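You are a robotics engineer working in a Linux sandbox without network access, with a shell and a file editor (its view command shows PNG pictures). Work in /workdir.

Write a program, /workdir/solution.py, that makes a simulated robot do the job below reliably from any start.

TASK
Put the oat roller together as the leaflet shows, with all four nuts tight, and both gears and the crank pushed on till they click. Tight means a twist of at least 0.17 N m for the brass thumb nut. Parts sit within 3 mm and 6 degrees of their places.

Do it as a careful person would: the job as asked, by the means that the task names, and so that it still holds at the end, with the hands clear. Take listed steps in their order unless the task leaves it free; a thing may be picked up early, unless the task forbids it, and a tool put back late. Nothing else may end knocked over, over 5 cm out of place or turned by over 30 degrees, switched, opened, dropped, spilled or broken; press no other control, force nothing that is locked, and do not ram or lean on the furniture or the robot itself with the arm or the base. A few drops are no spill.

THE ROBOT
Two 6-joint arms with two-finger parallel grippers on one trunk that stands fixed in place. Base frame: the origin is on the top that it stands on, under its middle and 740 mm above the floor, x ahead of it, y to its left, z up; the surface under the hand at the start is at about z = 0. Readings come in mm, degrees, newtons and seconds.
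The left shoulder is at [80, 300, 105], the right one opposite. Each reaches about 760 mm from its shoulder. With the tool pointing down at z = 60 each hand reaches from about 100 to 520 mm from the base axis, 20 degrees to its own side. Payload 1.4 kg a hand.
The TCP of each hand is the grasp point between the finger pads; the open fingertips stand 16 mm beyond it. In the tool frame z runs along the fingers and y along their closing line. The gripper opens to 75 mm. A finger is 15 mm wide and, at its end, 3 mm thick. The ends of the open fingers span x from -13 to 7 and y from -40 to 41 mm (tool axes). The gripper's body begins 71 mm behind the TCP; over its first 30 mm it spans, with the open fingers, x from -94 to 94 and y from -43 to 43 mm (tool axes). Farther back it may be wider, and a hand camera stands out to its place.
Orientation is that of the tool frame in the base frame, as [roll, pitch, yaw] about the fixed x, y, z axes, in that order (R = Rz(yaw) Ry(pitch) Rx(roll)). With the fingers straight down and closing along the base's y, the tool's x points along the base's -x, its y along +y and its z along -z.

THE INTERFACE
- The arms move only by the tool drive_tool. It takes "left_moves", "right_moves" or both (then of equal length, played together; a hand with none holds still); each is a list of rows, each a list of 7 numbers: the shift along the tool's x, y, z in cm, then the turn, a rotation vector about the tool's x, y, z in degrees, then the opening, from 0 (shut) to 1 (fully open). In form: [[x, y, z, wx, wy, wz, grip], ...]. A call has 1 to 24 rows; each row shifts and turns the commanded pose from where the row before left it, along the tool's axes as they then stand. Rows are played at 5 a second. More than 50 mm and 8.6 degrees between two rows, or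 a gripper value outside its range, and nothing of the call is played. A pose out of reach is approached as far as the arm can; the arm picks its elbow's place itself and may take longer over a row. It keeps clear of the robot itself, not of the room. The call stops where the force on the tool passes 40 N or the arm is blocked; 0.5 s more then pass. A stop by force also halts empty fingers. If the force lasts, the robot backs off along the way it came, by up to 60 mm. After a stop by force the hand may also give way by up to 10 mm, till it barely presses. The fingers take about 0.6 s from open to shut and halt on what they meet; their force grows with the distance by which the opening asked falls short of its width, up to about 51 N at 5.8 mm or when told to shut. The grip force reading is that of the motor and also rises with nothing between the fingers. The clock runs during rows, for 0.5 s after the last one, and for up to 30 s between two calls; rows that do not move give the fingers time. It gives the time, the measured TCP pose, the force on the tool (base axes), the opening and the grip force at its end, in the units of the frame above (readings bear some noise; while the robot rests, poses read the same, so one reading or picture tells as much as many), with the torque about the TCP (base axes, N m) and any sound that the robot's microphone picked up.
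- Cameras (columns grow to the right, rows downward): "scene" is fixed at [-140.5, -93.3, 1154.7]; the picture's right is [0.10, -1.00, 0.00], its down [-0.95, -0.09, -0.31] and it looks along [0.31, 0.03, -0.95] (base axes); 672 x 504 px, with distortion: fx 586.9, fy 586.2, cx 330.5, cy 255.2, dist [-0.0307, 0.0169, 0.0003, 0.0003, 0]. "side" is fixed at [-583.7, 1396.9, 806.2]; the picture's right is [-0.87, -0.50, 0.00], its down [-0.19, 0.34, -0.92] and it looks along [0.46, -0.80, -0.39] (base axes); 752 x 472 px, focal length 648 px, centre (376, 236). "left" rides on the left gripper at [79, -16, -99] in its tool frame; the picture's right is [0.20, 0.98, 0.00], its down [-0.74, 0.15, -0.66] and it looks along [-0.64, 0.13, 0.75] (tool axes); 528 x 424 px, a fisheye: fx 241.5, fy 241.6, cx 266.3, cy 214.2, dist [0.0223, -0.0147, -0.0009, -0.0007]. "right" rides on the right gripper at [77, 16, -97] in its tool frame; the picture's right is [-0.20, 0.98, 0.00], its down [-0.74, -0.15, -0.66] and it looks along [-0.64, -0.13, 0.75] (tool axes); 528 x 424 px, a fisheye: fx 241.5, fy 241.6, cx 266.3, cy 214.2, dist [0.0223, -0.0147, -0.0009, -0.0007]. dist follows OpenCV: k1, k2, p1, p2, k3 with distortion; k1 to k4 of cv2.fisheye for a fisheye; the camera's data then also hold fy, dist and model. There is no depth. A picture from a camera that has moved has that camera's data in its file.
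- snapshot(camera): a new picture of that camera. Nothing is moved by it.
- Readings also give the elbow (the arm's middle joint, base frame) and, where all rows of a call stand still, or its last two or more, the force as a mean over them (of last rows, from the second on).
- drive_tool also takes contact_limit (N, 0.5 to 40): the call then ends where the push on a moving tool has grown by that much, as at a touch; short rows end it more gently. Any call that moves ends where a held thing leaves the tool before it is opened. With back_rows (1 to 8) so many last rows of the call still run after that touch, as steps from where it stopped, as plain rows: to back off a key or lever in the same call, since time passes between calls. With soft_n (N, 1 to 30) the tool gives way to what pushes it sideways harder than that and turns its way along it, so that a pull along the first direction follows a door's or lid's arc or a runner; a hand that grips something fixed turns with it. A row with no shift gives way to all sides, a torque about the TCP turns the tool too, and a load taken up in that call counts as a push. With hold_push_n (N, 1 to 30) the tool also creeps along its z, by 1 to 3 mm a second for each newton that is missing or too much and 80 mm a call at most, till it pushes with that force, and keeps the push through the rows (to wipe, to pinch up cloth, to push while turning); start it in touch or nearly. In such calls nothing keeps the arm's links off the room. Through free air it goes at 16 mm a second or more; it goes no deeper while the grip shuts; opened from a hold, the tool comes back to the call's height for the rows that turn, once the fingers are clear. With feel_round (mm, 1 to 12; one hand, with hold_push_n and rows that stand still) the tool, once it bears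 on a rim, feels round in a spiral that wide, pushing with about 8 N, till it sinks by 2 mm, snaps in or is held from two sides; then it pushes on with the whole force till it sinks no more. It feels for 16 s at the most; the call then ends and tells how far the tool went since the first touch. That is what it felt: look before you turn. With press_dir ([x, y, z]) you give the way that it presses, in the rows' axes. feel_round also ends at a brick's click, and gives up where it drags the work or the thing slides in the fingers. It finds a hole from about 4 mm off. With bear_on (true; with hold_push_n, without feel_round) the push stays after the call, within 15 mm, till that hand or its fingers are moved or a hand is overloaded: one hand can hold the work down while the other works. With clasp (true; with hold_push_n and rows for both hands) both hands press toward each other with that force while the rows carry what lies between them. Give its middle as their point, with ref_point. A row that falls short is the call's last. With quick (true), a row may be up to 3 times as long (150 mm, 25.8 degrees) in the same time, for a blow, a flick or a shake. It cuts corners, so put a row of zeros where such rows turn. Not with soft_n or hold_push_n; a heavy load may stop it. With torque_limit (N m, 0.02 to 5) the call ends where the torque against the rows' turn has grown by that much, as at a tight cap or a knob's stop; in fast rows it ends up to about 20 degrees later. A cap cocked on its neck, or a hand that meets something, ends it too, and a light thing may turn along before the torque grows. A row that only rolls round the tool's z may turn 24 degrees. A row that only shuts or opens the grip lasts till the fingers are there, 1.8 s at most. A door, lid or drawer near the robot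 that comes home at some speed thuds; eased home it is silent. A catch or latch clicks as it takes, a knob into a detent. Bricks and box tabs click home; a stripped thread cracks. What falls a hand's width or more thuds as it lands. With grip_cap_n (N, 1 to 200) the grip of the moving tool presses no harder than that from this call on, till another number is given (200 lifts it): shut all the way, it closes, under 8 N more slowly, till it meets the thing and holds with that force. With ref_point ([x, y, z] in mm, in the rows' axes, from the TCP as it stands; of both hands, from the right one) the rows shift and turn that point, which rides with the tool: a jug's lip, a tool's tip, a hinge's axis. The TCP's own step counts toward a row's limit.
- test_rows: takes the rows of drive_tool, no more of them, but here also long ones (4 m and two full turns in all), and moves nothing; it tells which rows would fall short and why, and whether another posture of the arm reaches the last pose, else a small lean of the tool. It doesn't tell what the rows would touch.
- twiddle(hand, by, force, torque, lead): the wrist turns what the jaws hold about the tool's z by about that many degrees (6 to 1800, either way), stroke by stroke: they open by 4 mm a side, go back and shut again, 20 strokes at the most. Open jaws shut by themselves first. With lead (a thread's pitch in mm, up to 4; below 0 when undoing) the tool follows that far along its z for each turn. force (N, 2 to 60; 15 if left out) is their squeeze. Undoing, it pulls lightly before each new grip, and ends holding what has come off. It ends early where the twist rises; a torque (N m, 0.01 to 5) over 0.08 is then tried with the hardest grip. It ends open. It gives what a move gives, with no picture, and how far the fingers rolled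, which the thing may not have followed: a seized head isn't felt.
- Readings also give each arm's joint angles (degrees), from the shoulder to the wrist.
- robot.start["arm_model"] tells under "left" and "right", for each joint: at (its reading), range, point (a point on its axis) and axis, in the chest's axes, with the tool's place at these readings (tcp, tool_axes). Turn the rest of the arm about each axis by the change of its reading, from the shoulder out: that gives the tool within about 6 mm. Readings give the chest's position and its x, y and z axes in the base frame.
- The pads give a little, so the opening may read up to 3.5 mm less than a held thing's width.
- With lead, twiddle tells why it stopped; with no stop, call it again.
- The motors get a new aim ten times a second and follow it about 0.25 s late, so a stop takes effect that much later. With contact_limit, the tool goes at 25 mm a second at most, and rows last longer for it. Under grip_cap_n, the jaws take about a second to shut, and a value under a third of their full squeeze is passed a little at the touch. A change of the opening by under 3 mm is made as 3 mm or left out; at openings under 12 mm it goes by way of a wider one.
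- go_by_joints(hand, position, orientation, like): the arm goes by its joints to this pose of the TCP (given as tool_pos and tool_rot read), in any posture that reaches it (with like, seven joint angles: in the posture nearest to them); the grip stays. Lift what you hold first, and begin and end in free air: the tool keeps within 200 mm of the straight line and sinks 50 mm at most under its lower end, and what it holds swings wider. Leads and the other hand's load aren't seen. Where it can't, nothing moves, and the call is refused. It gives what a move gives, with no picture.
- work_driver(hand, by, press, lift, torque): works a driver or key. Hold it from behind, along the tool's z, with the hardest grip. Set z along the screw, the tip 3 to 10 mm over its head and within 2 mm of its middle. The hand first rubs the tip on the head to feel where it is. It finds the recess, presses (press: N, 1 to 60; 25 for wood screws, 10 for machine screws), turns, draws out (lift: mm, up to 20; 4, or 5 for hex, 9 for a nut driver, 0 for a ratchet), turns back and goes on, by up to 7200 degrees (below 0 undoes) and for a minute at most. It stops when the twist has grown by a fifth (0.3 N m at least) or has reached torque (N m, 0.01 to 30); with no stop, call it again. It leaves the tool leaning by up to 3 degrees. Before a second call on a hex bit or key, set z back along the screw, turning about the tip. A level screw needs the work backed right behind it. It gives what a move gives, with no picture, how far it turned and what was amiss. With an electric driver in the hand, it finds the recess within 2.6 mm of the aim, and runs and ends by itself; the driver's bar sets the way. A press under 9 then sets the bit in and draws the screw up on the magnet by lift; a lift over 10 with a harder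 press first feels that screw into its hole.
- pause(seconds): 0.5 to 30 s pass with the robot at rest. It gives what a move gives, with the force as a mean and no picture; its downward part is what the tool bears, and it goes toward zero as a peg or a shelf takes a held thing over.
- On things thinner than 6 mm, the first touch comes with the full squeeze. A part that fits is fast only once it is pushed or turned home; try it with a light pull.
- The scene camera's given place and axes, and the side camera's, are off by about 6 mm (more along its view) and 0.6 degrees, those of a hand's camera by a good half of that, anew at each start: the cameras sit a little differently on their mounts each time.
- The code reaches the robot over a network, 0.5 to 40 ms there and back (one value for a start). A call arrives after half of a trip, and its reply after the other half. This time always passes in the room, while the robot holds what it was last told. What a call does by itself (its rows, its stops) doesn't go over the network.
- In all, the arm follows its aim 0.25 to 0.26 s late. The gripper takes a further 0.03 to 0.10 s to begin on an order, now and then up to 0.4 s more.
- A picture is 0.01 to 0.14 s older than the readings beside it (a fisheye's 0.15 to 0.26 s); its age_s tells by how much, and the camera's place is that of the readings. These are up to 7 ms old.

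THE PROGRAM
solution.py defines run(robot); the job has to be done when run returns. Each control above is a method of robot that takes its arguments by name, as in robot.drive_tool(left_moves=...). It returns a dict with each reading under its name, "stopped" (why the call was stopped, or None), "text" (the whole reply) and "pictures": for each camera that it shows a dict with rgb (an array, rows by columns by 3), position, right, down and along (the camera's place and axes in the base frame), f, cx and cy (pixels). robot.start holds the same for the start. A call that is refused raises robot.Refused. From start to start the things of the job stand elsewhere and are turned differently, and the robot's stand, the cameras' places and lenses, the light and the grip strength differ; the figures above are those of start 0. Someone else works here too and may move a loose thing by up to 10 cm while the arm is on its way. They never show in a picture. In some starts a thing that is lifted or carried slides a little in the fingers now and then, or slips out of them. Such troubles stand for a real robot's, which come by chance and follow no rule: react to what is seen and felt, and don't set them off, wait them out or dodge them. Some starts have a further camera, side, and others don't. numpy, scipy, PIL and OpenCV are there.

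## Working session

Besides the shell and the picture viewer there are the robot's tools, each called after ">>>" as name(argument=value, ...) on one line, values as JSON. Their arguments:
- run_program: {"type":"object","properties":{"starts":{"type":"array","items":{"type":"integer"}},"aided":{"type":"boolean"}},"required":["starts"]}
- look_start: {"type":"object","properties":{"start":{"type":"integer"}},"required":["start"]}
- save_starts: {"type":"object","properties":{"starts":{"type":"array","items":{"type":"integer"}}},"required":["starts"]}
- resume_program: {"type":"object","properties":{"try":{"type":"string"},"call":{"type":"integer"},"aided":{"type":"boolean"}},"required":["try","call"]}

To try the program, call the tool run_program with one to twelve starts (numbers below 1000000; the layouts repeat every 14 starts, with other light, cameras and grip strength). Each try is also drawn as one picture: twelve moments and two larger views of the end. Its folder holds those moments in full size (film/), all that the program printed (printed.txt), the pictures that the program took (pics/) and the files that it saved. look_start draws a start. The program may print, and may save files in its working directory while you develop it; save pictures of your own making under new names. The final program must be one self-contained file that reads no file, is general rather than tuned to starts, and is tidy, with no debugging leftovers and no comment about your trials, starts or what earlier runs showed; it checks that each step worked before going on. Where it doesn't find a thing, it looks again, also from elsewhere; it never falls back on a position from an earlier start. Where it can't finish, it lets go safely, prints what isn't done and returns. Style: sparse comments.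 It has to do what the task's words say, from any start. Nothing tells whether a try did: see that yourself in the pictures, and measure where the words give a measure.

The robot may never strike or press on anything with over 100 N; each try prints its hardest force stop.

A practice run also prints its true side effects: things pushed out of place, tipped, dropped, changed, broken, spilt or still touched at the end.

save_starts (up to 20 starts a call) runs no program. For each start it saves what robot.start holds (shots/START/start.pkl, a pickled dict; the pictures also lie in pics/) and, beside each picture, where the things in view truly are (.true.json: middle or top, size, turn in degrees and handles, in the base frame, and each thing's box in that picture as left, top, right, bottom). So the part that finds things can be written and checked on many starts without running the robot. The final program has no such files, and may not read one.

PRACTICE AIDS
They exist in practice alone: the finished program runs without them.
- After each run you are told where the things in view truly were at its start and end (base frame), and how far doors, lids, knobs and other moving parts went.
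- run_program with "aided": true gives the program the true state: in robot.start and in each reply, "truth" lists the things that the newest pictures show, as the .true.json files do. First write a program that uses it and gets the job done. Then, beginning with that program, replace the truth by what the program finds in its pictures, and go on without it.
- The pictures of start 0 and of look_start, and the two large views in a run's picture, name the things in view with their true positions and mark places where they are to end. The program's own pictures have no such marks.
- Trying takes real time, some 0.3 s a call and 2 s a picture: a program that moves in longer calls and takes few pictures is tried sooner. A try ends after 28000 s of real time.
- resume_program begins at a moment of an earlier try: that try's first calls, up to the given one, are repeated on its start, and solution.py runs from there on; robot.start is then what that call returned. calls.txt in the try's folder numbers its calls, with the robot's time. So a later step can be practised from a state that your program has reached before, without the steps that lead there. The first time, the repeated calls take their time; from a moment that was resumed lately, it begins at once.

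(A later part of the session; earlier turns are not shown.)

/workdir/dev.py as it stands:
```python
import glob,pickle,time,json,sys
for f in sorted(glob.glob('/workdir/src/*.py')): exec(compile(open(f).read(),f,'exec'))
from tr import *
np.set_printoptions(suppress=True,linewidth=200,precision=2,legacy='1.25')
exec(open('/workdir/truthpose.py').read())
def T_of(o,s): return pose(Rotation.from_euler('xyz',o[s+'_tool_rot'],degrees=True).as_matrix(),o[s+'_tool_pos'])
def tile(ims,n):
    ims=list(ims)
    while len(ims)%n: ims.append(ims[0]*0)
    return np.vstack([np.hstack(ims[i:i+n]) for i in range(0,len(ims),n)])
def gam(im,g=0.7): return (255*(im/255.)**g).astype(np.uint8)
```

```bash
cd /workdir; cat src/l_job.py
```

```text
# ---------------------------------------------------------------- the job

CARRIERS = {'fluted roller': 'frame', 'black roller': 'frame', 'white gear': 'black roller', 'brass gear': 'fluted roller',
            'crank': 'fluted roller', 'hopper': 'bar', 'lid': 'hopper'}
RING = rz(np.arange(0, 360, 60.0))[:, :3, 0]
PRESS_SPOTS = {'frame': [(0, -30, 82), (0, 0, 82), (0, 30, 82)], 'bar': [(0, -26, 9.8), (0, 26, 9.8)],
               'white gear': 9 * RING + (0, 0, 12), 'brass gear': 10 * RING + (0, 0, 12), 'crank': [(17, 0, 0), (17, 0, -5)]}
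ASIDE = {'box': 2.2, 'fluted roller': 2.8, 'black roller': 2.8, 'hopper': 2.8, 'lid': 2.8}
NUT_TRAVEL = 1960


class Job(Hauler):
    def anchor(self, kind):
        """The kit's frame as it is given by the parts that a kind of part sits on."""
        carriers = self.world.of(CARRIERS.get(kind))
        if not carriers:
            return self.base.pose
        own = [(-40, 0, 0), (40, 0, 0)] if len(carriers) == 1 else [(0, 0, 0)]
        due, found = (np.vstack([apply(T, own) for T in poses]) for poses in zip(*[(t.seat.goal, t.rel) for t in carriers]))
        angle = np.angle(complex(*(found[1] - found[0])[:2]) / complex(*(due[1] - due[0])[:2]), True)
        return self.base.pose @ shift(*found.mean(0)) @ rz(angle) @ shift(*-due.mean(0))

    def fetch(self, kind, seats):
        """Gets a part into a hand that can put it in one of the seats: (arm, seat)."""
        relays = cleared = 0
        for _ in range(12):
            self.review()
            things, places = self.loose(kind), [seat.on(self.anchor(kind)) for seat in seats]
            direct, takers = self.carry_ways(things, places), self.place_ways(things[0], places)
            log('FETCH', kind, [round(w.cost, 1) for w in direct[:3]], [round(w.cost, 1) for w in takers[:3]])  #D
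            least = takers[0].cost if takers else np.inf

            def easier(skip):
                return [way for way in self.place_ways(things[0], places, skip) if way.cost < least - 1.3]

            if kind in ROLLERS and not direct:
                if not self.make_way(lambda skip: self.carry_ways(things, places, skip), things) and not self.make_way(easier, things):
                    break
            elif least > 3.2 + cleared and self.make_way(easier, ()):
                cleared += 1
            elif not takers and not direct:
                break
            else:
                thing = direct[0].thing if direct else min(things, key=lambda t: np.linalg.norm(t.middle - self.base.middle))
                if not direct or (not relays and kind not in ROLLERS and direct[0].cost > least + 3.5):
                    givers, relays = self.lay_hold(thing), relays + 1
                    if not direct and self.carry_ways([thing], places) or self.relay(thing, givers, takers):
                        continue
                    if not direct and relays > 3:
                        break
                    if not direct:
                        self.put_aside(thing, [(*thing.middle[:2], 60)])
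                        continue
                self.pick(direct[0].thing, direct[0])
                return direct[0].arm, seats[direct[0].place]
        raise Trouble('the %s cannot be brought to its place' % kind)

    def mount(self, kind):
        taken = [t.seat.goal[:3, 3] for t in self.world.of(kind) if t.seat]
        arm, seat = self.fetch(kind, [s for s in SEATS[kind] if not any(np.allclose(s.goal[:3, 3], p) for p in taken)])
        thing, arm.clicked = arm.held, False
        turn, spare = self.insert(arm, lambda: seat.on(self.anchor(kind)))
        place = seat.on(self.anchor(kind))
        if kind == 'box':
            self.lower_box(arm, place, turn, spare)
        elif kind in CLICKING:
            self.push_on(arm, place, turn)
        else:
            if kind == 'frame':
                self.slide(arm, place, turn, 4, within=3.5)
                arm.line(moved(place.at(2), place.lean) @ turn @ inv(thing.rel), 3, trust=0)
            if not self.slide(arm, place, turn, place.short, place.lean) and place.left(thing.pose) > place.short + 6:
                raise Trouble('the %s sticks on its way in' % kind)
        thing.seat, thing.clicked = copy(seat), arm.clicked
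        thing.seat.goal = moved(seat.goal, seat.home) @ (np.eye(4) if kind == 'crank' else turn)
        self.let_go(arm, arm.hold.opening(spare), self.base)
        return thing, arm

    def lower_box(self, arm, place, turn, spare):
        """Brings the box down clear of the back stop, as far as the hand allows, and then up against it."""
        room, tool = Room(arm, alone=True), turn @ inv(arm.held.rel)
        clear = [d for d in (0.5, 3) if room.crowding(place.at(d, moved(place.goal, place.home) @ tool)[None], arm.hold.opening(spare)) < np.inf]
        short = min(clear + [place.short])
        if not self.slide(arm, place, turn, short + 1.5, within=2.5):
            raise Trouble('the box sticks on its way in')
        arm.line(moved(place.at(short), place.lean) @ tool, 2, trust=0, rest=3)

    def push_on(self, arm, place, turn):
        """Slides the held part along its shaft and pushes till it clicks, or as hard as the wrist can."""
        thing = arm.held
        if place.left(thing.pose) > 5:
            self.slide(arm, place, turn, 3.5, within=2.5)
        if place.left(thing.pose) > 8:
            raise Trouble('the %s sticks on its shaft' % thing.kind)
        if not arm.clicked:
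            self.push(arm, place.goal @ turn @ inv(thing.rel), thing.rel[:3, 3], place.out, (6, 12, 18, 24, 30))

    def inspect(self, arm, thing):
        """Fits a part that was put in to a new picture, starting from each of the ways in which it may sit."""
        home, view = thing.seat.on(inv(self.base.pose) @ self.anchor(thing.kind)), View(arm.picture())
        arm.look(view, thing)
        sd = np.hypot(home.play, spread(0.8, 0.3 + 1.7 * np.abs(home.out @ home.goal[:3, :3])))
        guesses, trials = [home.goal, thing.rel, home.at(4), home.at(8)], []
        if thing.kind == 'crank':
            swing = twist_of(inv(home.goal) @ thing.rel)[0]
            guesses, sd[0] = [home.at(d) @ rx(np.degrees(swing) * k) for d in (0, 3.5) for k in (1, 0.5, 0)], 0.12
        for T in guesses:
            saved, P = self.world.keep(), self.world.P.copy()
            self.world.put(thing, T, self.base, sd)
            self.world.observe(arm, view, [thing])
            trials.append(((thing.match or 0) + 0.03 * (not trials), thing.match, self.world.keep(), self.world.P))
            self.world.P = P
            self.world.correct(saved, np.zeros(len(P)))
        _, thing.match, saved, self.world.P = max(trials, key=lambda trial: trial[0])
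        self.world.correct(saved, np.zeros(len(self.world.P)))
        log('inspect', np.round([t[0] for t in trials], 2))  #D
        wider = [spread((0, k, k) if thing.kind in ROLLERS else (k, k, k * (thing.kind not in ROUND)), k) for k in (2.5, 6)]
        self.world.widen(arm, view, thing, wider, shift(*thing.shape.middle))

    def misfit(self, thing):
        """How far a part is from home along its way in and across it, and by what angle."""
        kind, place = thing.kind, thing.seat.on(self.anchor(thing.kind))
        axis = 0 if kind in (*ROLLERS, 'crank') else 2
        tilt = np.degrees(np.arccos(min(place.goal[:3, axis] @ thing.pose[:3, axis], 1)))
        aside, angle = gap(place.at(place.left(thing.pose)), thing.pose)
        log('MISFIT', kind, thing.match, np.round([place.left(thing.pose), aside, tilt, angle], 1), self.off(thing, place, np.eye(4)))  #D
        return place.left(thing.pose), aside, angle if kind in ('box', 'hopper', 'lid') else tilt

    def sits(self, thing):
        left, aside, angle = self.misfit(thing)
        return left < 2 and aside < ASIDE.get(thing.kind, 5) and angle < (8 if thing.kind in ROUND else 4.5)

    def check(self, thing, arm):
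        """Looks how a part sits, from more sides if that is in doubt; False if it does not show."""
        self.world.loosen(self.base, spread((0, 0, 0.3), (0.5, 0.5, 0)))
        sights, shun, before = [], None, thing.rel
        for _ in range(3):
            arm, thing.rel = arm or self.vantage(thing.middle, 170, shun), before
            self.inspect(arm, thing)
            if (thing.match or 0) > 0.42:
                fine = self.sits(thing) or thing.kind == 'nut' and not thing.clicked and self.misfit(thing)[1] < 2.5
                if fine and thing.match > 0.55:
                    return True
                sights.append((thing.match + 0.08 * fine, thing.rel))
                if len(sights) > 1:
                    break
            shun, arm = arm.camera[:3, 3], None
        thing.rel = max(sights, key=lambda sight: sight[0])[1] if sights else before
        return bool(sights)

    def finish(self, thing, arm):
        """Checks that a part is home, and presses or screws it home or takes it up again if it is not."""
        kind, seat = thing.kind, thing.seat
        for tries in range(5):
            if not self.check(thing, arm):
                if self.has_fallen(thing):
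                    break
                thing.rel = seat.goal
            (left, aside, angle), place = self.misfit(thing), seat.on(self.anchor(kind))
            if self.sits(thing) and (thing.clicked or kind not in (*CLICKING, 'nut') or kind in CLICKING and tries > 1):
                return
            if kind == 'nut' and aside < 5:
                arm = self.screw(thing, arm)
            elif kind == 'box' and left < 2 and angle < 4.5 and tries < 2:
                arm = self.shove(thing, place.goal, (0, -77.5, 22), -self.base.pose[:3, 1])
            elif kind in PRESS_SPOTS and aside < 5:
                spots = np.array(PRESS_SPOTS[kind], float)
                heights = apply(thing.rel, spots) @ seat.out
                forces = (8, 16, 24, 32, 40, 48) if kind in CLICKING else (5, 10 + 5 * tries)
                arm = self.press(thing, place, spots[heights > heights.max() - 1.2], forces, 14 * (kind in ROUND))
                thing.clicked |= arm.clicked
            else:
                self.take_out(thing, place)
                break
        raise Trouble('the %s does not sit right' % kind)

    def take_out(self, thing, place):
        self.world.hand_over(thing, None)
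        thing.seat = None
        for way in self.pick_ways(thing)[:1]:
            self.pick(thing, way)
            way.arm.place = place

    def hang(self, crank):
        """Swings the crank down to hang straight."""
        for _ in range(3):
            swing = twist_of(inv(crank.seat.goal) @ crank.rel)[0]
            log('SWING', np.degrees(swing))  #D
            if abs(np.degrees(swing)) < 3:
                return
            side, goal = np.sign(swing), crank.pose @ rx(-np.degrees(swing))
            self.check(crank, self.shove(crank, goal, (44, 11 * side, -55), side * goal[:3, 1]))

    def has_fallen(self, thing):
        """Whether a part that does not show in its seat lies on the table instead."""
        rel, spot = thing.rel, self.base.middle[:2]
        if self.find([thing], [self.shoot(self.scene)], (spot - 260, spot + 260), 0.8):
            thing.seat = None
            return True
        self.world.put(thing, rel, self.base, spread(1, 1))
        return False

    def sweep(self, arm, nut):
        """The longest clear arc of tool poses round a nut, in the tightening direction, with its worth."""
        room, found = Room(arm, (nut,), alone=True), [(-9, None)]
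        axis = shift(*nut.pose[:2, 3], self.base.pose[2, 3] + BAR_TOP + 12.5)
        for lean in (-45, -35, -25, -15, 0):
            G = axis @ rz(-np.arange(0, 360, 10.0)) @ DOWN @ ry(lean) @ shift(z=-10)
            Q, margin = arm.joints_for(G, False)
            clear = [m > 5 and room.crowding(T[None], 34) < 1 for T, m in zip(G, margin)]
            for i in np.flatnonzero(clear):
                arc = [i]
                for k in np.arange(i + 1, i + 19) % 36:
                    if not clear[k] or np.abs(Q[k] - Q[arc[-1]]).max() > 22:
                        break
                    arc.append(k)
                arc = arc[:len(arc) - 1 + len(arc) % 2]
                found.append((len(arc) + min(margin[arc].min(), 20) / 20 + lean / 100, G[arc]))
        return max(found, key=lambda f: f[0])

    def run_down(self, arm, nut, arc):
        """Spins a nut with quick, light strokes to just short of its seat."""
        aims = list(arm.chain.forward(arm.joints_for(arc[::2])[0]))
        for _ in range(50):
            count = min(len(aims), int((NUT_TRAVEL - nut.turned) / 20) + 1)
            if count < 3:
                break
            here = int(np.argmin([gap(arm.aim, A)[1] for A in aims]))
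            back = [arm.aim] + aims[here::-1][1:] + aims[:1]
            done = arm.play(back + aims[:count], [34] * len(back) + [20] * count, quick=True)
            nut.turned += 20 * (count - 1 if done else np.argmin([gap(arm.aim, A)[1] for A in aims]))
            log('stroke', nut.turned, arm.stopped, round(self.twist(arm, nut), 2), arm.opening, arm.squeeze, arm.force)  #D
        arm.resync()

    def twist(self, arm, nut):
        return arm.torque[2] + np.cross(arm.pose[:3, 3] - nut.pose[:3, 3], arm.force)[2] / 1000

    def tighten(self, arm, nut, arc):
        """Turns a nut on with the hardest grip until it resists well beyond the twist asked for."""
        Q = arm.joints_for(arc)[0]
        for _ in range(2500 // (10 * len(arc))):
            here = int(np.abs(Q - arm.q).sum(1).argmin())
            arm.fingers(34)
            arm.follow(Q[here::-1], trust=0, rest=1, quick=True)
            arm.fingers(0)
            if not 19 < arm.opening < 26:
                raise Trouble('the grip on a nut failed')
            arm.follow(Q[1:], trust=0, rest=0, torque_limit=0.22)
            log('tighten', arm.stopped, self.twist(arm, nut), arm.opening, arm.force, int(np.abs(Q - arm.q).sum(1).argmin()))  #D
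            if arm.stopped or self.twist(arm, nut) > 0.18:
                T = arm.pose
                for extra in (4, 9, 14):
                    arm.line(shift(*nut.pose[:3, 3]) @ rz(-extra) @ shift(*-nut.pose[:3, 3]) @ T, trust=0, rest=0)
                    log('  more', extra, self.twist(arm, nut), arm.opening, arm.force)  #D
                    if self.twist(arm, nut) > 0.35:
                        return True
        return False

    def screw(self, nut, near):
        self.world.pin(nut, nut.seat.at(nut.seat.left(nut.rel)), nut.seat.play)
        _, arc, arm = max(((*self.sweep(a, nut), a) for a in self.arms), key=lambda f: f[0] + 2 * (f[2] is near))
        if arc is None or len(arc) < 5:
            raise Trouble('a nut cannot be turned')
        log('ARC', arm.side, len(arc), arc[0][:3, 2])  #D
        start = int(np.argmin([gap(arm.pose, G)[1] for G in arc[::2]])) * 2
        self.go(arm, arm.joints_for(arc[start] @ shift(z=-30))[0], 34)
        arm.look()
        arc = moved(arc, apply(self.base.pose, nut.seat.goal[:3, 3]) + 12.5 * UP - apply(arc[0], (0, 0, 10)))
        arm.line(arc[start])
        arm.settle(arc[start], (0, 0, 10), within=0.6)
        self.run_down(arm, nut, arc)
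        self.world.put(nut, nut.seat.at(0.5), self.base, spread((0.2, 0.2, 0.01), (0.2, 0.2, 2)))
        nut.clicked = self.tighten(arm, nut, arc)
        arm.resync()
        arm.fingers(34)
        arm.retreat()
        return arm

    def roller_order(self):
        others = [t for t in self.loose() if t.kind not in ROLLERS]

        def cost(order):
            (a, b), places = (self.world.of(kind) for kind in order), [SEATS[kind][0].on(self.anchor(kind)) for kind in order]
            ways = self.carry_ways(a, places[:1], others), self.carry_ways(b, places[1:], others + a, [(a[0].shape, places[0].goal)])
            log('ORDER', order, [w and round(w[0].cost, 1) for w in ways])  #D
            return sum(found[0].cost if found else 50 for found in ways)

        return min((ROLLERS, ROLLERS[::-1]), key=cost)

    def fit(self, kind):
        """Fits one more part of a kind."""
        thing, arm = next(((t, None) for t in self.world.of(kind) if t.seat and not t.done), None) or self.mount(kind)
        self.finish(thing, arm)
        thing.done, self.tried = True, None
        if kind != 'crank':
            self.world.pin(thing, inv(self.base.pose) @ self.anchor(kind) @ thing.seat.goal, thing.seat.play)
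        show_truth(self, kind)  #D

    def persist(self, step, *arguments):
        for tries_left in range(5, -1, -1):
            try:
                return step(*arguments)
            except Exception as trouble:
                self.free_hands(trouble)
                if not tries_left:
                    raise

    def free_hands(self, trouble):
        for _ in range(3):
            with suppress(Exception):
                return self.recover(trouble)
        for arm in self.arms:
            if arm.held:
                self.abandon(arm)

    def abandon(self, arm):
        """Lowers the held thing until it meets something, and lets go."""
        thing = arm.held
        with suppress(Trouble):
            arm.line(moved(arm.pose, -outline(thing)[:, 2].min() * UP), 8, trust=0, contact_limit=5)
        self.let_go(arm, arm.hold.opening(3), None)
        thing.lost = True

    def steps(self):
        yield self.survey,
        yield self.bring_base,
        for kinds in (('frame', 'box'), None, ('bar', 'nut', *CLICKING, 'hopper', 'lid')):
            for kind in kinds or self.roller_order():
                yield from [(self.fit, kind)] * COUNT[kind]
                if kind == 'crank':
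                    yield self.hang, *self.world.of(kind)

    def assemble(self):
        for step in self.steps():
            self.persist(*step)
```

```bash
cd /workdir; cat src/g_plan.py; cat /tmp/w7.py /tmp/w3.py
```

```text
# ---------------------------------------------------------------- keeping clear

def beads(a, b, radius, count):
    return np.c_[np.linspace(a, b, count), np.full(count, radius)]


LINK_BALLS = ((1, beads((0, 0, 130), (0, 0, 225), 38, 3)), (2, beads((0, 0, 0), (-50, 0, 10), 52, 2)),
              (2, beads((-60, 0, 50), (-60, 0, 245), 38, 6)), (3, beads((0, 0, 0), (0, 0, 74), 42, 3)),
              (3, beads((-55, 0, 74), (-55, 0, 74), 42, 1)))
FIXED_BALLS = np.vstack([beads((0, 0, 5), (0, 0, 25), 48, 2), beads((0, 0, 65), (0, 0, 65), 38, 1),
                         beads((0, 0, 75), (-165, 0, 600), 28, 22), beads((-70, 0, 560), (-110, 0, 780), 80, 4)]
                        + [beads((60, y, 10), (75, y, 110), 52, 4) for y in (-300, 300)])
PARKED = (-28, 70, 84, 90, 0)
FOOT_PLATES = np.array([(x, s * y, 4) for s in (-1, 1) for x in range(22, 103, 8) for y in range(200, 401, 8)], float)


def arm_balls(arm, q, hand=True):
    """Centres (..., n, 3) and radii (n) of the spheres round an arm and what it holds."""
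    F = arm.links(q, False)
    sets = [(F[k], balls) for k, balls in LINK_BALLS]
    if hand:
        tool = F[5] @ shift(*TCP_FROM_WRIST)
        sets.append((tool, hand_shape(5 * int(np.ceil(arm.grip / 5)), arm.chain.sign).balls))
        sets += [(tool @ t.rel, t.shape.balls) for t in arm.world.things if t.parent is arm]
    return np.concatenate([apply(T, b[:, :3]) for T, b in sets], -2), np.concatenate([b[:, 3] for _, b in sets])


def hand_room(shape, T, P):
    """The least room (mm) between the hand at T and the table or some points; its body counts as nearer than its fingers."""
    P, heights = apply(inv(T), P), apply(T, shape.hull)[:, 2] - 4 * (shape.hull[:, 2] < -20)
    return (shape.depth(P[shape.near(P, 14)]) - 4 * (np.arange(len(shape.solids)) >= 6)).min(initial=min(heights.min(), 12))


class Room:
    """Everything that one arm must keep clear of. `extra` holds (shape, pose) pairs that are not there yet."""

    def __init__(self, arm, skip=(), extra=(), alone=False, slack=0.0):
        self.arm, self.slack, world = arm, slack, arm.world
        solids = [(t.shape, t.pose) for t in world.things if t not in skip and not t.lost and t.parent is not arm]
        P = np.vstack([FOOT_PLATES] + [apply(T, shape.skin[0]) for shape, T in solids + list(extra)])
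        P = P[P[:, 2] > 2]
        self.points = P[np.argsort(P[:, 1])]
        self.columns, self.tree = self.points.T.copy(), cKDTree(self.points, balanced_tree=False)
        others = [] if alone else [np.column_stack(arm_balls(h, h.q)) for h in world.hands if h is not arm]
        self.balls = np.vstack([FIXED_BALLS] + [b + [0, 0, 0, 12] for b in others])
        self.wall = next((inv(t.pose)[0] for t in world.of('leaflet') if not t.lost), np.zeros(4))

    def wall_gaps(self, P):
        """How far points are from the wall behind the leaflet, and from what stands out of it higher up."""
        return np.interp(P[..., 2], (200, 340), (218, 150)) - P @ self.wall[:3] - self.wall[3]

    def ball_gaps(self, q):
        return self.gaps_round(*arm_balls(self.arm, q))

    def gaps_round(self, C, r):
        d = np.minimum(C[..., 2], self.wall_gaps(C))
        for group, reach in ((r > 25, 75), (r <= 25, 45)):
            d[..., group] = np.minimum(d[..., group], self.tree.query(C[..., group, :], distance_upper_bound=reach)[0])
        flat = C.reshape(-1, 3)
        near = self.balls[cKDTree(flat, balanced_tree=False).query(self.balls[:, :3], distance_upper_bound=160)[0] < self.balls[:, 3] + r.max() + 20]
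        if len(near):
            d = np.minimum(d, (cdist(flat, near[:, :3]) - near[:, 3]).min(1).reshape(d.shape))
        for k in range(4):
            d[..., 13:] = np.minimum(d[..., 13:], np.linalg.norm(C[..., 13:, :] - C[..., k, None, :], axis=-1) - r[k] - 8)
        return np.minimum(d - r, 20)

    def hand_gap(self, T, opening):
        shape = hand_shape(round(opening), self.arm.chain.sign)
        corners = apply(T, shape.hull)
        low, high = corners.min(0) - 14, corners.max(0) + 14
        x, _, z = strip = self.columns[:, slice(*np.searchsorted(self.columns[1], (low[1], high[1])))]
        return min(hand_room(shape, T, strip.T[(x > low[0]) & (x < high[0]) & (z > low[2])]), self.wall_gaps(corners).min())

    def crowding(self, poses, opening):
        """A cost for passing through these tool poses; infinite if something is in the way."""
        room, least = 12.0, 1 - self.slack
        for T in poses:
            room = min(room, self.hand_gap(T, opening))
            if room < least:
                return np.inf
        C, r = arm_balls(self.arm, self.arm.joints_for(poses, False)[0], False)
        room, covers = min(room, self.gaps_round(C, r).min()), hand_shape(round(opening), self.arm.chain.sign).balls
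        for T, links in zip(poses, C):
            balls = np.vstack([self.balls, np.c_[links[:4], r[:4]]])
            room = min(room, (cdist(balls[:, :3], apply(T, covers[:, :3])) - balls[:, 3:] - covers[:, 3]).min())
        return 4 / (max(room, 1) + 1) - 0.3 + max(1 - room, 0) if room >= least else np.inf

    def best(self, paths, costs, opening, patience=60):
        """Of some paths (n, k, 4, 4) of the tool, the cheapest one that can be followed: (cost, index)."""
        costs = costs + strain(self.arm, paths, self.slack).max(1)
        found = (np.inf, None)
        for i in np.argsort(costs)[:patience]:
            if costs[i] >= found[0] - 0.1:
                break
            cost = costs[i] + self.crowding(paths[i], opening)
            if cost < found[0]:
                found = (cost, i)
        return found

    def raised(self, q, lift, pull):
        """The posture q with the wrist lifted and drawn toward a middle distance."""
        foot = self.arm.chain.foot
        w = self.arm.chain.frames(q)[3][:3, 3] - foot
        r = w[0] * np.cos(np.radians(q[0])) + w[1] * np.sin(np.radians(self.arm.chain.sign * q[0])) - 20
        w = np.array([max(r + pull * (210 - r), 40), w[2] + lift])
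        d, fore = np.clip(np.linalg.norm(w), 150, 505), np.hypot(*FORE)
        elbow = np.arccos((d * d - UPPER ** 2 - fore ** 2) / (2 * UPPER * fore))
        shoulder = np.degrees(np.arctan2(*w) - np.arctan2(fore * np.sin(elbow), UPPER + fore * np.cos(elbow)))
        elbow = np.degrees(elbow) + STRAIGHT
        return np.clip([q[0], shoulder, elbow, q[1:4].sum() - shoulder - elbow, q[4], q[5]], Q_LOW + 4, Q_HIGH - 4)

    def route(self, a, b):
        """Joint waypoints from a to b that keep clear, or None."""
        ends = self.ball_gaps(np.array([a, b]))
        places = arm_balls(self.arm, np.array([a, b]))[0]

        def shortfall(Q, margin):
            C, r = arm_balls(self.arm, Q)
            need = [gaps - 2 + 0.2 * np.maximum(np.linalg.norm(C - c, axis=-1) - 45, 0) for gaps, c in zip(ends, places)]
            return np.max(np.minimum(np.minimum(*need), margin) - self.gaps_round(C, r))

        def clear(p, q, margin):
            key = frozenset((p.tobytes(), q.tobytes())), margin
            if key not in tried:
                Q = np.linspace(p, q, int(span(p, q) / 14) + 2)
                tried[key] = all(shortfall(part, margin) <= 0 for part in (Q[2::5], Q) if len(part))
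            return tried[key]

        def span(p, q):
            return np.abs(p - q) @ [6.5, 6, 5, 3.5, 2.5, 1.8]

        def length(way):
            return sum(map(span, way, way[1:]))

        def exits(q, margin):
            T = self.arm.chain.forward(q)
            asides = [T @ shift(z=-50)] + [moved(T, rz(a)[:3, :3] @ (45, 0, 15)) for a in range(0, 360, 45)]
            steps = [[q, p] for p, room in zip(*self.arm.chain.inverse(np.array(asides))) if room > 2]
            found = []
            for way in [[q]] + steps:
                if len(found) < 10 and clear(q, way[-1], margin):
                    lifted = [self.raised(way[-1], lift, pull) for lift in (40, 90, 150, 230) for pull in (0, 0.35, 1)]
                    found += [way] + [way + [p] for p in lifted if clear(way[-1], p, margin)]
            folded = (way + [np.r_[way[-1][0], PARKED]] for way in found)
            return found + list(islice((way for way in folded if clear(*way[-2:], margin)), 1))

        def explore(trees, margin, count):
            for k in range(count):
                own, other = trees[k % 2], trees[1 - k % 2]
                way, size = own[-1 - int(rng.random() ** 2 * len(own))], rng.random() ** 2
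                q = way[-1] + size * (rng.random(6) * (other[0][0] - way[-1]) + rng.normal(size=6) * [20, 8, 8, 30, 30, 30])
                q = self.raised(q, size * rng.uniform(0, 150), size * rng.random())
                if clear(way[-1], q, margin):
                    own.append(way + [q])
                    for mate in sorted(other, key=lambda w: span(w[-1], q))[:2]:
                        if clear(q, mate[-1], margin):
                            return (way + [q] + mate[::-1])[::1 - 2 * (k % 2)]
            return None

        def shortened(way, margin):
            if len(way) < 3:
                return way
            reach = next(k for k in range(len(way) - 1, 0, -1) if k == 1 or clear(way[0], way[k], margin))
            return way[:1] + shortened(way[reach:], margin)

        tried, rng = {}, self.arm.world.rng
        for margin, count in ((16, 250), (6, 1500)):
            if clear(a, b, margin):
                return np.array([a, b])
            trees = exits(a, margin), exits(b, margin)
            ways = sorted((p + q[::-1] for p, q in product(*trees)), key=length)
            if all(trees):
                ways = ways[:60] + ways[60::3] + [trees[0][-1] + trees[1][-1][::-1]]
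                way = next((way for way in ways if all(clear(p, q, margin) for p, q in zip(way, way[1:]))), None)
                way = way or explore(trees, margin, count)
                if way:
                    return np.array(shortened(way, margin))
        return None


def strain(arm, poses, slack=0.0):
    """A cost for tool poses near the joints' limits; infinite beyond them."""
    margin = arm.joints_for(poses, False)[1]
    return np.where(margin > 3 - slack, 8 / np.maximum(margin, 2.5), np.inf)


# ---------------------------------------------------------------- ways to hold things

class Grip:
    def __init__(self, tool, centre, width, cost):
        self.tool, self.centre, self.width, self.cost = tool, np.array(centre, float), width, cost

    def opening(self, spare):
        return max(self.width + 2 * spare, 13)


def grips(centre, closing, width, leans, depth, cost=0.0, flips=(0, 180)):
    """Grips from above (along the thing's -z), the contact `depth` beyond the TCP."""
    anchor = pose(np.array([np.cross(closing, (0, 0, -1)), closing, (0, 0, -1)]).T, centre)
    return [Grip(anchor @ rz(flip) @ ry(lean) @ shift(z=-depth), centre, width, cost + (lean / 55) ** 2)
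            for flip in flips for lean in leans]


@lru_cache(None)
def grips_of(kind):
    X, Y, leans = (1, 0, 0), (0, 1, 0), (-55, -47, -40, -30, -15, 0, 15, 30, 45)
    out = []
    if kind == 'frame':
        for y, z in ((-38, 68), (-26, 66), (0, 71), (26, 66), (38, 68)):
            out += grips((0, y, z), X, 15.8, leans, 7.5, abs(y) / 30)
    elif kind == 'box':
        out = grips((0, -70.5, 22), X, 18.8, leans, 7) + grips((0, -74.5, 23), X, 18.8, leans, 9, 0.5)
        for a in (-1, 1):
            out += grips((a * 26.8, 0, 35.5), X, 4.4, leans, 11.5, 0.6)
            for x, flip in ((-1.8, 0), (1.8, 180)):
                out += grips((x, a * 56.2, 36.5), Y, 4.4, (-20,), 12, 1.0, (flip,))
    elif kind in ROLLERS:
        for x, (depth, cost) in product((-8, 0, 8), ((8, 0), (12.5, 0.6))):
            out += grips((x, 0, 0), Y, 31, leans, depth, cost + abs(x) / 30)
        out += grips((0, 0, 12), X, 60, (-15, 0, 15), 12, 0.8) + grips((0, 0, 13.5), X, 60, (-45, -38, -28, 28), 13.5, 1.0)
    elif kind == 'bar':
        for az in range(0, 180, 15):
            out += grips((0, 0, 16.5), rz(az)[:3, 0], 4.8, (-15, 0, 15), 11.8, 0, (0,))
            out += grips((0, 0, 18), rz(az)[:3, 0], 4.8, (-45, -38, -28, 28), 13, 0.2, (0,))
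    elif kind == 'nut':
        out = grips((0, 0, 9.5), X, 23.5, leans[3:-1], 10, 0, (0,)) + grips((0, 0, 11), X, 23.5, leans, 13, 0.3, (0,))
    elif kind in ROUND:
        width = 35 if kind == 'white gear' else 27.5
        out = grips((0, 0, 7.5), X, width, leans[3:-1], 12, 0, (0,)) + grips((0, 0, 9), X, width, leans, 13.5, 0.3, (0,))
    elif kind == 'crank':
        lying = [grips((14, -z, 0), X, 6, leans, 10, z / 50) for z in (24, 32)] + [grips((40, -55, 0), Y, 22, leans, 9, 1)]
        for g, side in product(sum(lying, []), (90, -90)):
            turned = rx(90) if side > 0 else rx(90) @ ry(180) @ shift(-2 * g.centre[0])
            out.append(Grip(turned @ g.tool, apply(turned, g.centre), g.width, g.cost))
    elif kind == 'hopper':
        for k in (-20, 0, 20):
            out += grips((k, 44.5, 71.5), Y, 3, leans, 11.5, abs(k) / 30) + grips((52.5, k, 71.5), X, 3, leans, 11.5, 0.2 + abs(k) / 30)
    elif kind == 'lid':
        for az in range(0, 180, 15):
            out += grips((0, 0, 24), rz(az)[:3, 0], 25, leans, 8, 0, (0,))
    elif kind == 'base':
        for at, az in product(STUDS, range(0, 360, 30)):
            out += grips((*at, 100), rz(az)[:3, 0], 5.8, (-60, -45, -30, -15, 0), 2, 0, (0,))
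    own = shape_of(kind).skin[0]
    return [g for g in out if hand_shape(round(g.width + 1.6)).clears(apply(inv(g.tool), own), 0.1)]


def grips_for(thing):
    """The grips that can be taken on a thing as it lies."""
    return [g for g in grips_of(thing.kind) if (thing.pose @ symmetries(thing.kind) @ g.tool)[:, 2, 2].min() < -0.25]


@lru_cache(None)
def symmetries(kind):
    if kind in ROLLERS:
        return rx(np.arange(0, 360, 10.0))
    return rz(np.arange(0, 360, 15.0 if kind in ROUND else 180.0 if kind in ('bar', 'hopper', 'lid') else 360.0))
exec(open('/workdir/mock.py').read().split("if __name__")[0])
job=mock_job(5); W=job.world; job.survey(); cr=W.of('crank')[0]; print(np.round(cr.pose[2,:3]))
def build(B,upto):
    job.base.rel=B
    for k in upto:
        for t,s in zip(W.of(k),SEATS[k]): W.put(t,s.goal,job.base,spread(1,1))
B=shift(276,14)@rz(-42); build(B,list(SEATS)[:8]); gs=grips_for(cr)
for a in job.arms:
  for skip in ((),job.loose()+W.of('cradle')):
    room=Room(a,skip,alone=True); place=SEATS['crank'][0].on(B)
    ch=place_choices(room,'crank',place,gs)
    for i in np.argsort(ch.bound+[g.cost for g in gs])[:9]:
        if ch.bound[i]==np.inf: continue
        c,j,sp=ch.exact(i); j0=np.argmin(ch.costs[i]+strain(a,ch.paths[i]).max(-1)); P=ch.paths[i][j0]
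        C,rr=arm_balls(a,a.joints_for(P,False)[0],False); g=room.gaps_round(C,rr)
        print(a.side,len(skip),gs[i].centre,'bound %.1f exact %.1f j %s j0 %d handgap %s link %.0f(%d) z%s x%s'%(ch.bound[i],c,j,j0,[round(room.hand_gap(T,gs[i].opening(2)),1) for T in P[:3]],g.min(),g.min(0).argmin(),np.round(inv(B)[:3,:3]@P[0][:3,2],1),np.round(inv(B)[:3,:3]@P[0][:3,0],1)))
exec(open('/workdir/mock.py').read().split("if __name__")[0])
for L in (1,0):
  job=mock_job(L); a=job.arms[1]; print(L,np.round(job.world.of('crank')[0].pose[2,:3]))
  t=job.seat_table(a,'crank',[(g.cost,g) for g in grips_for(*job.world.of('crank'))],list(SEATS)[:8])
  print('turn',list(range(60,310,20)))
  for i in range(6,18,2): print(180+20*i,' '.join('%4.1f'%min(v,9.9) if v<9.9 else '   .' for v in t[i,6:31:2]))
```

```bash
cd /workdir; export OMP_NUM_THREADS=1 OPENBLAS_NUM_THREADS=1; cat mock.py | head -120; python3 /tmp/w7.py; python3 /tmp/w3.py
```

```text
# kinematic stand-in for the robot: no pictures, perfect tracking; for debugging the planner
exec(open('dev.py').read())
import os
exec(open('plot.py').read())
LAY=pickle.load(open('layouts.pkl','rb'))
class Mock:
    class Refused(Exception): pass
    def __init__(s,st):
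        s.start=st; s.T={k:T_of(st,k) for k in('left','right')}; s.g={k:75. for k in s.T}; s.job=None; s.rows=0; s.width=0
    def reply(s):
        r={'text':'heard: snap','stopped':None,'pictures':{}}
        for k,T in s.T.items():
            r.update({k+'_tool_pos':T[:3,3].copy(),k+'_tool_rot':Rotation.from_matrix(T[:3,:3]).as_euler('xyz',degrees=True),k+'_opening':s.g[k],k+'_finger_force':0,k+'_force':[0,0,0],k+'_wrist_torque':[0,0,0.4]})
        return r
    def drive_tool(s,**kw):
        for k in s.T:
            for r in kw.get(k+'_moves',[]):
                m=3 if kw.get('quick') else 1; assert np.linalg.norm(r[:3])<=5*m and np.linalg.norm(r[3:6])<=8.6*m
                s.T[k]=nudge(s.T[k],np.r_[np.radians(r[3:6]),np.array(r[:3])*10]); s.g[k]=r[6]*75; s.rows+=1
                if r[6]==0: s.g[k]=s.width
        return s.reply()
def fake_look(self,view=None,skip=None):
    Counter.pics+=1; self.view=None
    for t in self.world.things:
        t.match=0.9
        if t.kind in('bar','box') and t.seat and t.parent is not self: t.rel=t.seat.goal
def fake_inspect(self,arm,thing):
    fake_look(arm); thing.match=0.9
    if thing.kind in CLICKING[:2] or getattr(thing,'shoved',0): thing.rel=thing.seat.goal
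    elif thing.kind=='crank': thing.rel=moved(thing.rel,thing.seat.goal[:3,3]-thing.rel[:3,3])
_shove=Hands.shove
def shove(self,thing,*a):
    thing.shoved=1; return _shove(self,thing,*a)
Job.inspect=fake_inspect; Hands.shove=shove
Arm.look=fake_look; Arm.picture=lambda s:None; Arm.note=lambda *a:None
View=lambda p:None
STIFFNESS=STIFFNESS*1e4
_grasp=Hands.grasp
def grasp(self,thing,way):
    self.robot.robot.width=way.grip.width; return _grasp(self,thing,way)
Hands.grasp=grasp
_screw=Job.screw
def screw(self,*a):
    self.robot.robot.width=23; return _screw(self,*a)
Job.screw=screw
def review(self):
    Counter.pics+=1
    for t in self.world.things: t.lost=False
Scout.review=review
QUIET=('settle','closed','in hand','bite','down','slide','push','on','tighten','  more','MISFIT','stroke','lift','hauled','after','over','pressed','drawn')
def log(*a):
    if a[0] not in QUIET: print('%d %.1f'%(Counter.n,time.time()-T0),*a,flush=True)
def show_truth(*a): pass
def mock_job(i,seed=0):
    robot=Counter(Mock(start(i))); job=Job(robot); rng=np.random.default_rng(seed); L=list(LAY[i])
    if sum(k=='nut' for k,T in L)<4: L.append(('nut',shift(150,230)))
    for k,T in L:
        t=[t for t in job.world.of(k) if t.lost][0]; job.world.put_on_table(t,T,2,2)
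    if seed:
        for a in job.arms: a.error[a.ZERO]=rng.normal(size=6)*[1,1,1,3,3,3]; a.error[a.STAND]=rng.normal(size=6)*spread((0.8,0.8,0.01),(8,8,4))
    def survey():
        for arm in job.arms: arm.follow([np.r_[arm.q[0], PARKED[:4], arm.q[5]], np.r_[-45, PARKED]], 42)
        corners = [apply(t.pose, t.shape.hull) for t in job.world.things] + [FOOT_PLATES, [(-48, 0, 0)]]
        job.table = ConvexHull(np.vstack(corners)[:, :2]).equations
    job.survey=survey
    return job
if __name__=='__main__':
    i=int(sys.argv[1]); job=mock_job(i,int(sys.argv[2]) if len(sys.argv)>2 else 0); B=job.base.pose
    _bb=job.bring_base
    def bb():
        _bb(); cv2.imwrite('/tmp/mock/%d.png'%i,draw_layout([(t.kind,t.pose) for t in job.world.things],str(i),[B]))
    job.bring_base=bb
    try: job.assemble(); print('DONE',end=' ')
    except Trouble as e: print('FAILED',e,end=' ')
    print('pics',Counter.pics,'rows',job.robot.robot.rows,'calls',Counter.n,'cpu',round(time.time()-T0))
[0. 1. 0.]
left 0 [ 40.  -0. -55.] bound 1.9 exact inf j None j0 8 handgap [-1.9, -2.1, 8.3] link 20(0) z[ 0.3 -0.9 -0.2] x[-1.  -0.2 -0.1]
left 0 [ 40.  -0. -55.] bound 1.9 exact inf j None j0 8 handgap [-16.9, -12.2, -16.8] link 20(0) z[ 0.5 -0.8 -0.2] x[-0.9 -0.5 -0.1]
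left 0 [ 14.  -0. -32.] bound 2.0 exact inf j None j0 6 handgap [-14.8, -14.5, -7.5] link 20(0) z[-0.  -0.8 -0.6] x[-0.  -0.6  0.8]
left 0 [ 14.  -0. -32.] bound 1.9 exact inf j None j0 6 handgap [-15.0, -14.8, -8.5] link 20(0) z[-0.  -0.7 -0.7] x[-0.  -0.7  0.7]
left 0 [ 14.  -0. -24.] bound 2.3 exact inf j None j0 7 handgap [-15.0, -14.7, -5.0] link 20(0) z[-0.  -0.7 -0.7] x[-0.  -0.7  0.7]
left 0 [ 40.  -0. -55.] bound 1.8 exact inf j None j0 8 handgap [-20.7, -18.2, -20.5] link 20(0) z[ 0.6 -0.7 -0.2] x[-0.8 -0.6 -0.2]
left 0 [ 14.  -0. -32.] bound 2.5 exact inf j None j0 8 handgap [-14.1, -13.0, -4.8] link 20(0) z[-0.  -0.7 -0.7] x[-0.  -0.7  0.7]
left 0 [ 40.  -0. -55.] bound 1.7 exact inf j None j0 8 handgap [-21.0, -19.8, -20.7] link 20(0) z[ 0.7 -0.7 -0.2] x[-0.7 -0.7 -0.2]
left 0 [ 14.  -0. -24.] bound 2.8 exact inf j None j0 8 handgap [-14.4, -13.2, -4.2] link 20(0) z[-0.  -0.7 -0.7] x[-0.  -0.7  0.7]
left 4 [ 40.  -0. -55.] bound 1.9 exact inf j None j0 8 handgap [-1.9, -2.1, 8.3] link 20(0) z[ 0.3 -0.9 -0.2] x[-1.  -0.2 -0.1]
left 4 [ 40.  -0. -55.] bound 1.9 exact inf j None j0 8 handgap [-16.9, -12.2, -16.8] link 20(0) z[ 0.5 -0.8 -0.2] x[-0.9 -0.5 -0.1]
left 4 [ 14.  -0. -32.] bound 2.0 exact inf j None j0 6 handgap [-14.8, -14.5, -7.5] link 20(0) z[-0.  -0.8 -0.6] x[-0.  -0.6  0.8]
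left 4 [ 14.  -0. -32.] bound 1.9 exact inf j None j0 6 handgap [-15.0, -14.8, -8.5] link 20(0) z[-0.  -0.7 -0.7] x[-0.  -0.7  0.7]
left 4 [ 14.  -0. -24.] bound 2.3 exact inf j None j0 7 handgap [-15.0, -14.7, -5.0] link 20(0) z[-0.  -0.7 -0.7] x[-0.  -0.7  0.7]
left 4 [ 40.  -0. -55.] bound 1.8 exact inf j None j0 8 handgap [-20.7, -18.2, -20.5] link 20(0) z[ 0.6 -0.7 -0.2] x[-0.8 -0.6 -0.2]
left 4 [ 14.  -0. -32.] bound 2.5 exact inf j None j0 8 handgap [-14.1, -13.0, -4.8] link 20(0) z[-0.  -0.7 -0.7] x[-0.  -0.7  0.7]
left 4 [ 40.  -0. -55.] bound 1.7 exact inf j None j0 8 handgap [-21.0, -19.8, -20.7] link 20(0) z[ 0.7 -0.7 -0.2] x[-0.7 -0.7 -0.2]
left 4 [ 14.  -0. -24.] bound 2.8 exact inf j None j0 8 handgap [-14.4, -13.2, -4.2] link 20(0) z[-0.  -0.7 -0.7] x[-0.  -0.7  0.7]
right 0 [ 14.  -0. -32.] bound 3.8 exact inf j None j0 12 handgap [-4.6, 1.4, -0.3] link 20(0) z[-0.   0.2 -1. ] x[-0.  -1.  -0.2]
right 0 [ 14.  -0. -32.] bound 5.1 exact inf j None j0 12 handgap [-4.8, 0.8, -0.8] link 20(0) z[-0.  0. -1.] x[-0. -1. -0.]
right 4 [ 14.  -0. -32.] bound 3.8 exact inf j None j0 12 handgap [-4.6, 1.4, -0.3] link 20(0) z[-0.   0.2 -1. ] x[-0.  -1.  -0.2]
right 4 [ 14.  -0. -32.] bound 5.1 exact inf j None j0 12 handgap [-4.8, 0.8, -0.8] link 20(0) z[-0.  0. -1.] x[-0. -1. -0.]
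1 [0. 1. 0.]
turn [60, 80, 100, 120, 140, 160, 180, 200, 220, 240, 260, 280, 300]
300  3.8  3.9  4.6  7.3  8.7  4.1  5.5    .    .    .    .    .    .
340  3.8  3.9  4.7  6.8  7.9  4.2  4.7  7.8    .    .    .    .    .
380  3.7  3.9  4.5  6.1  6.0  4.1  4.2  6.5    .    .    .    .    .
420  3.8  3.9  4.3  5.5  5.3  3.9  4.3  6.1    .    .    .    .    .
460  3.8  3.9  4.1  4.9  4.5  3.8  4.3  5.9    .    .    .    .    .
500  3.8  3.8  4.0  4.3  4.2  3.9  4.3  5.6    .    .    .    .    .
0 [0. 1. 0.]
turn [60, 80, 100, 120, 140, 160, 180, 200, 220, 240, 260, 280, 300]
300  3.8  3.9  4.6  7.3  8.7  4.1  5.5    .    .    .    .    .    .
340  3.8  3.9  4.7  6.8  7.9  4.2  4.7  7.8    .    .    .    .    .
380  3.7  3.9  4.5  6.1  6.0  4.1  4.2  6.5    .    .    .    .    .
420  3.8  3.9  4.3  5.5  5.3  3.9  4.3  6.1    .    .    .    .    .
460  3.8  3.9  4.1  4.9  4.5  3.8  4.3  5.9    .    .    .    .    .
500  3.8  3.8  4.0  4.3  4.2  3.9  4.3  5.6    .    .    .    .    .
```

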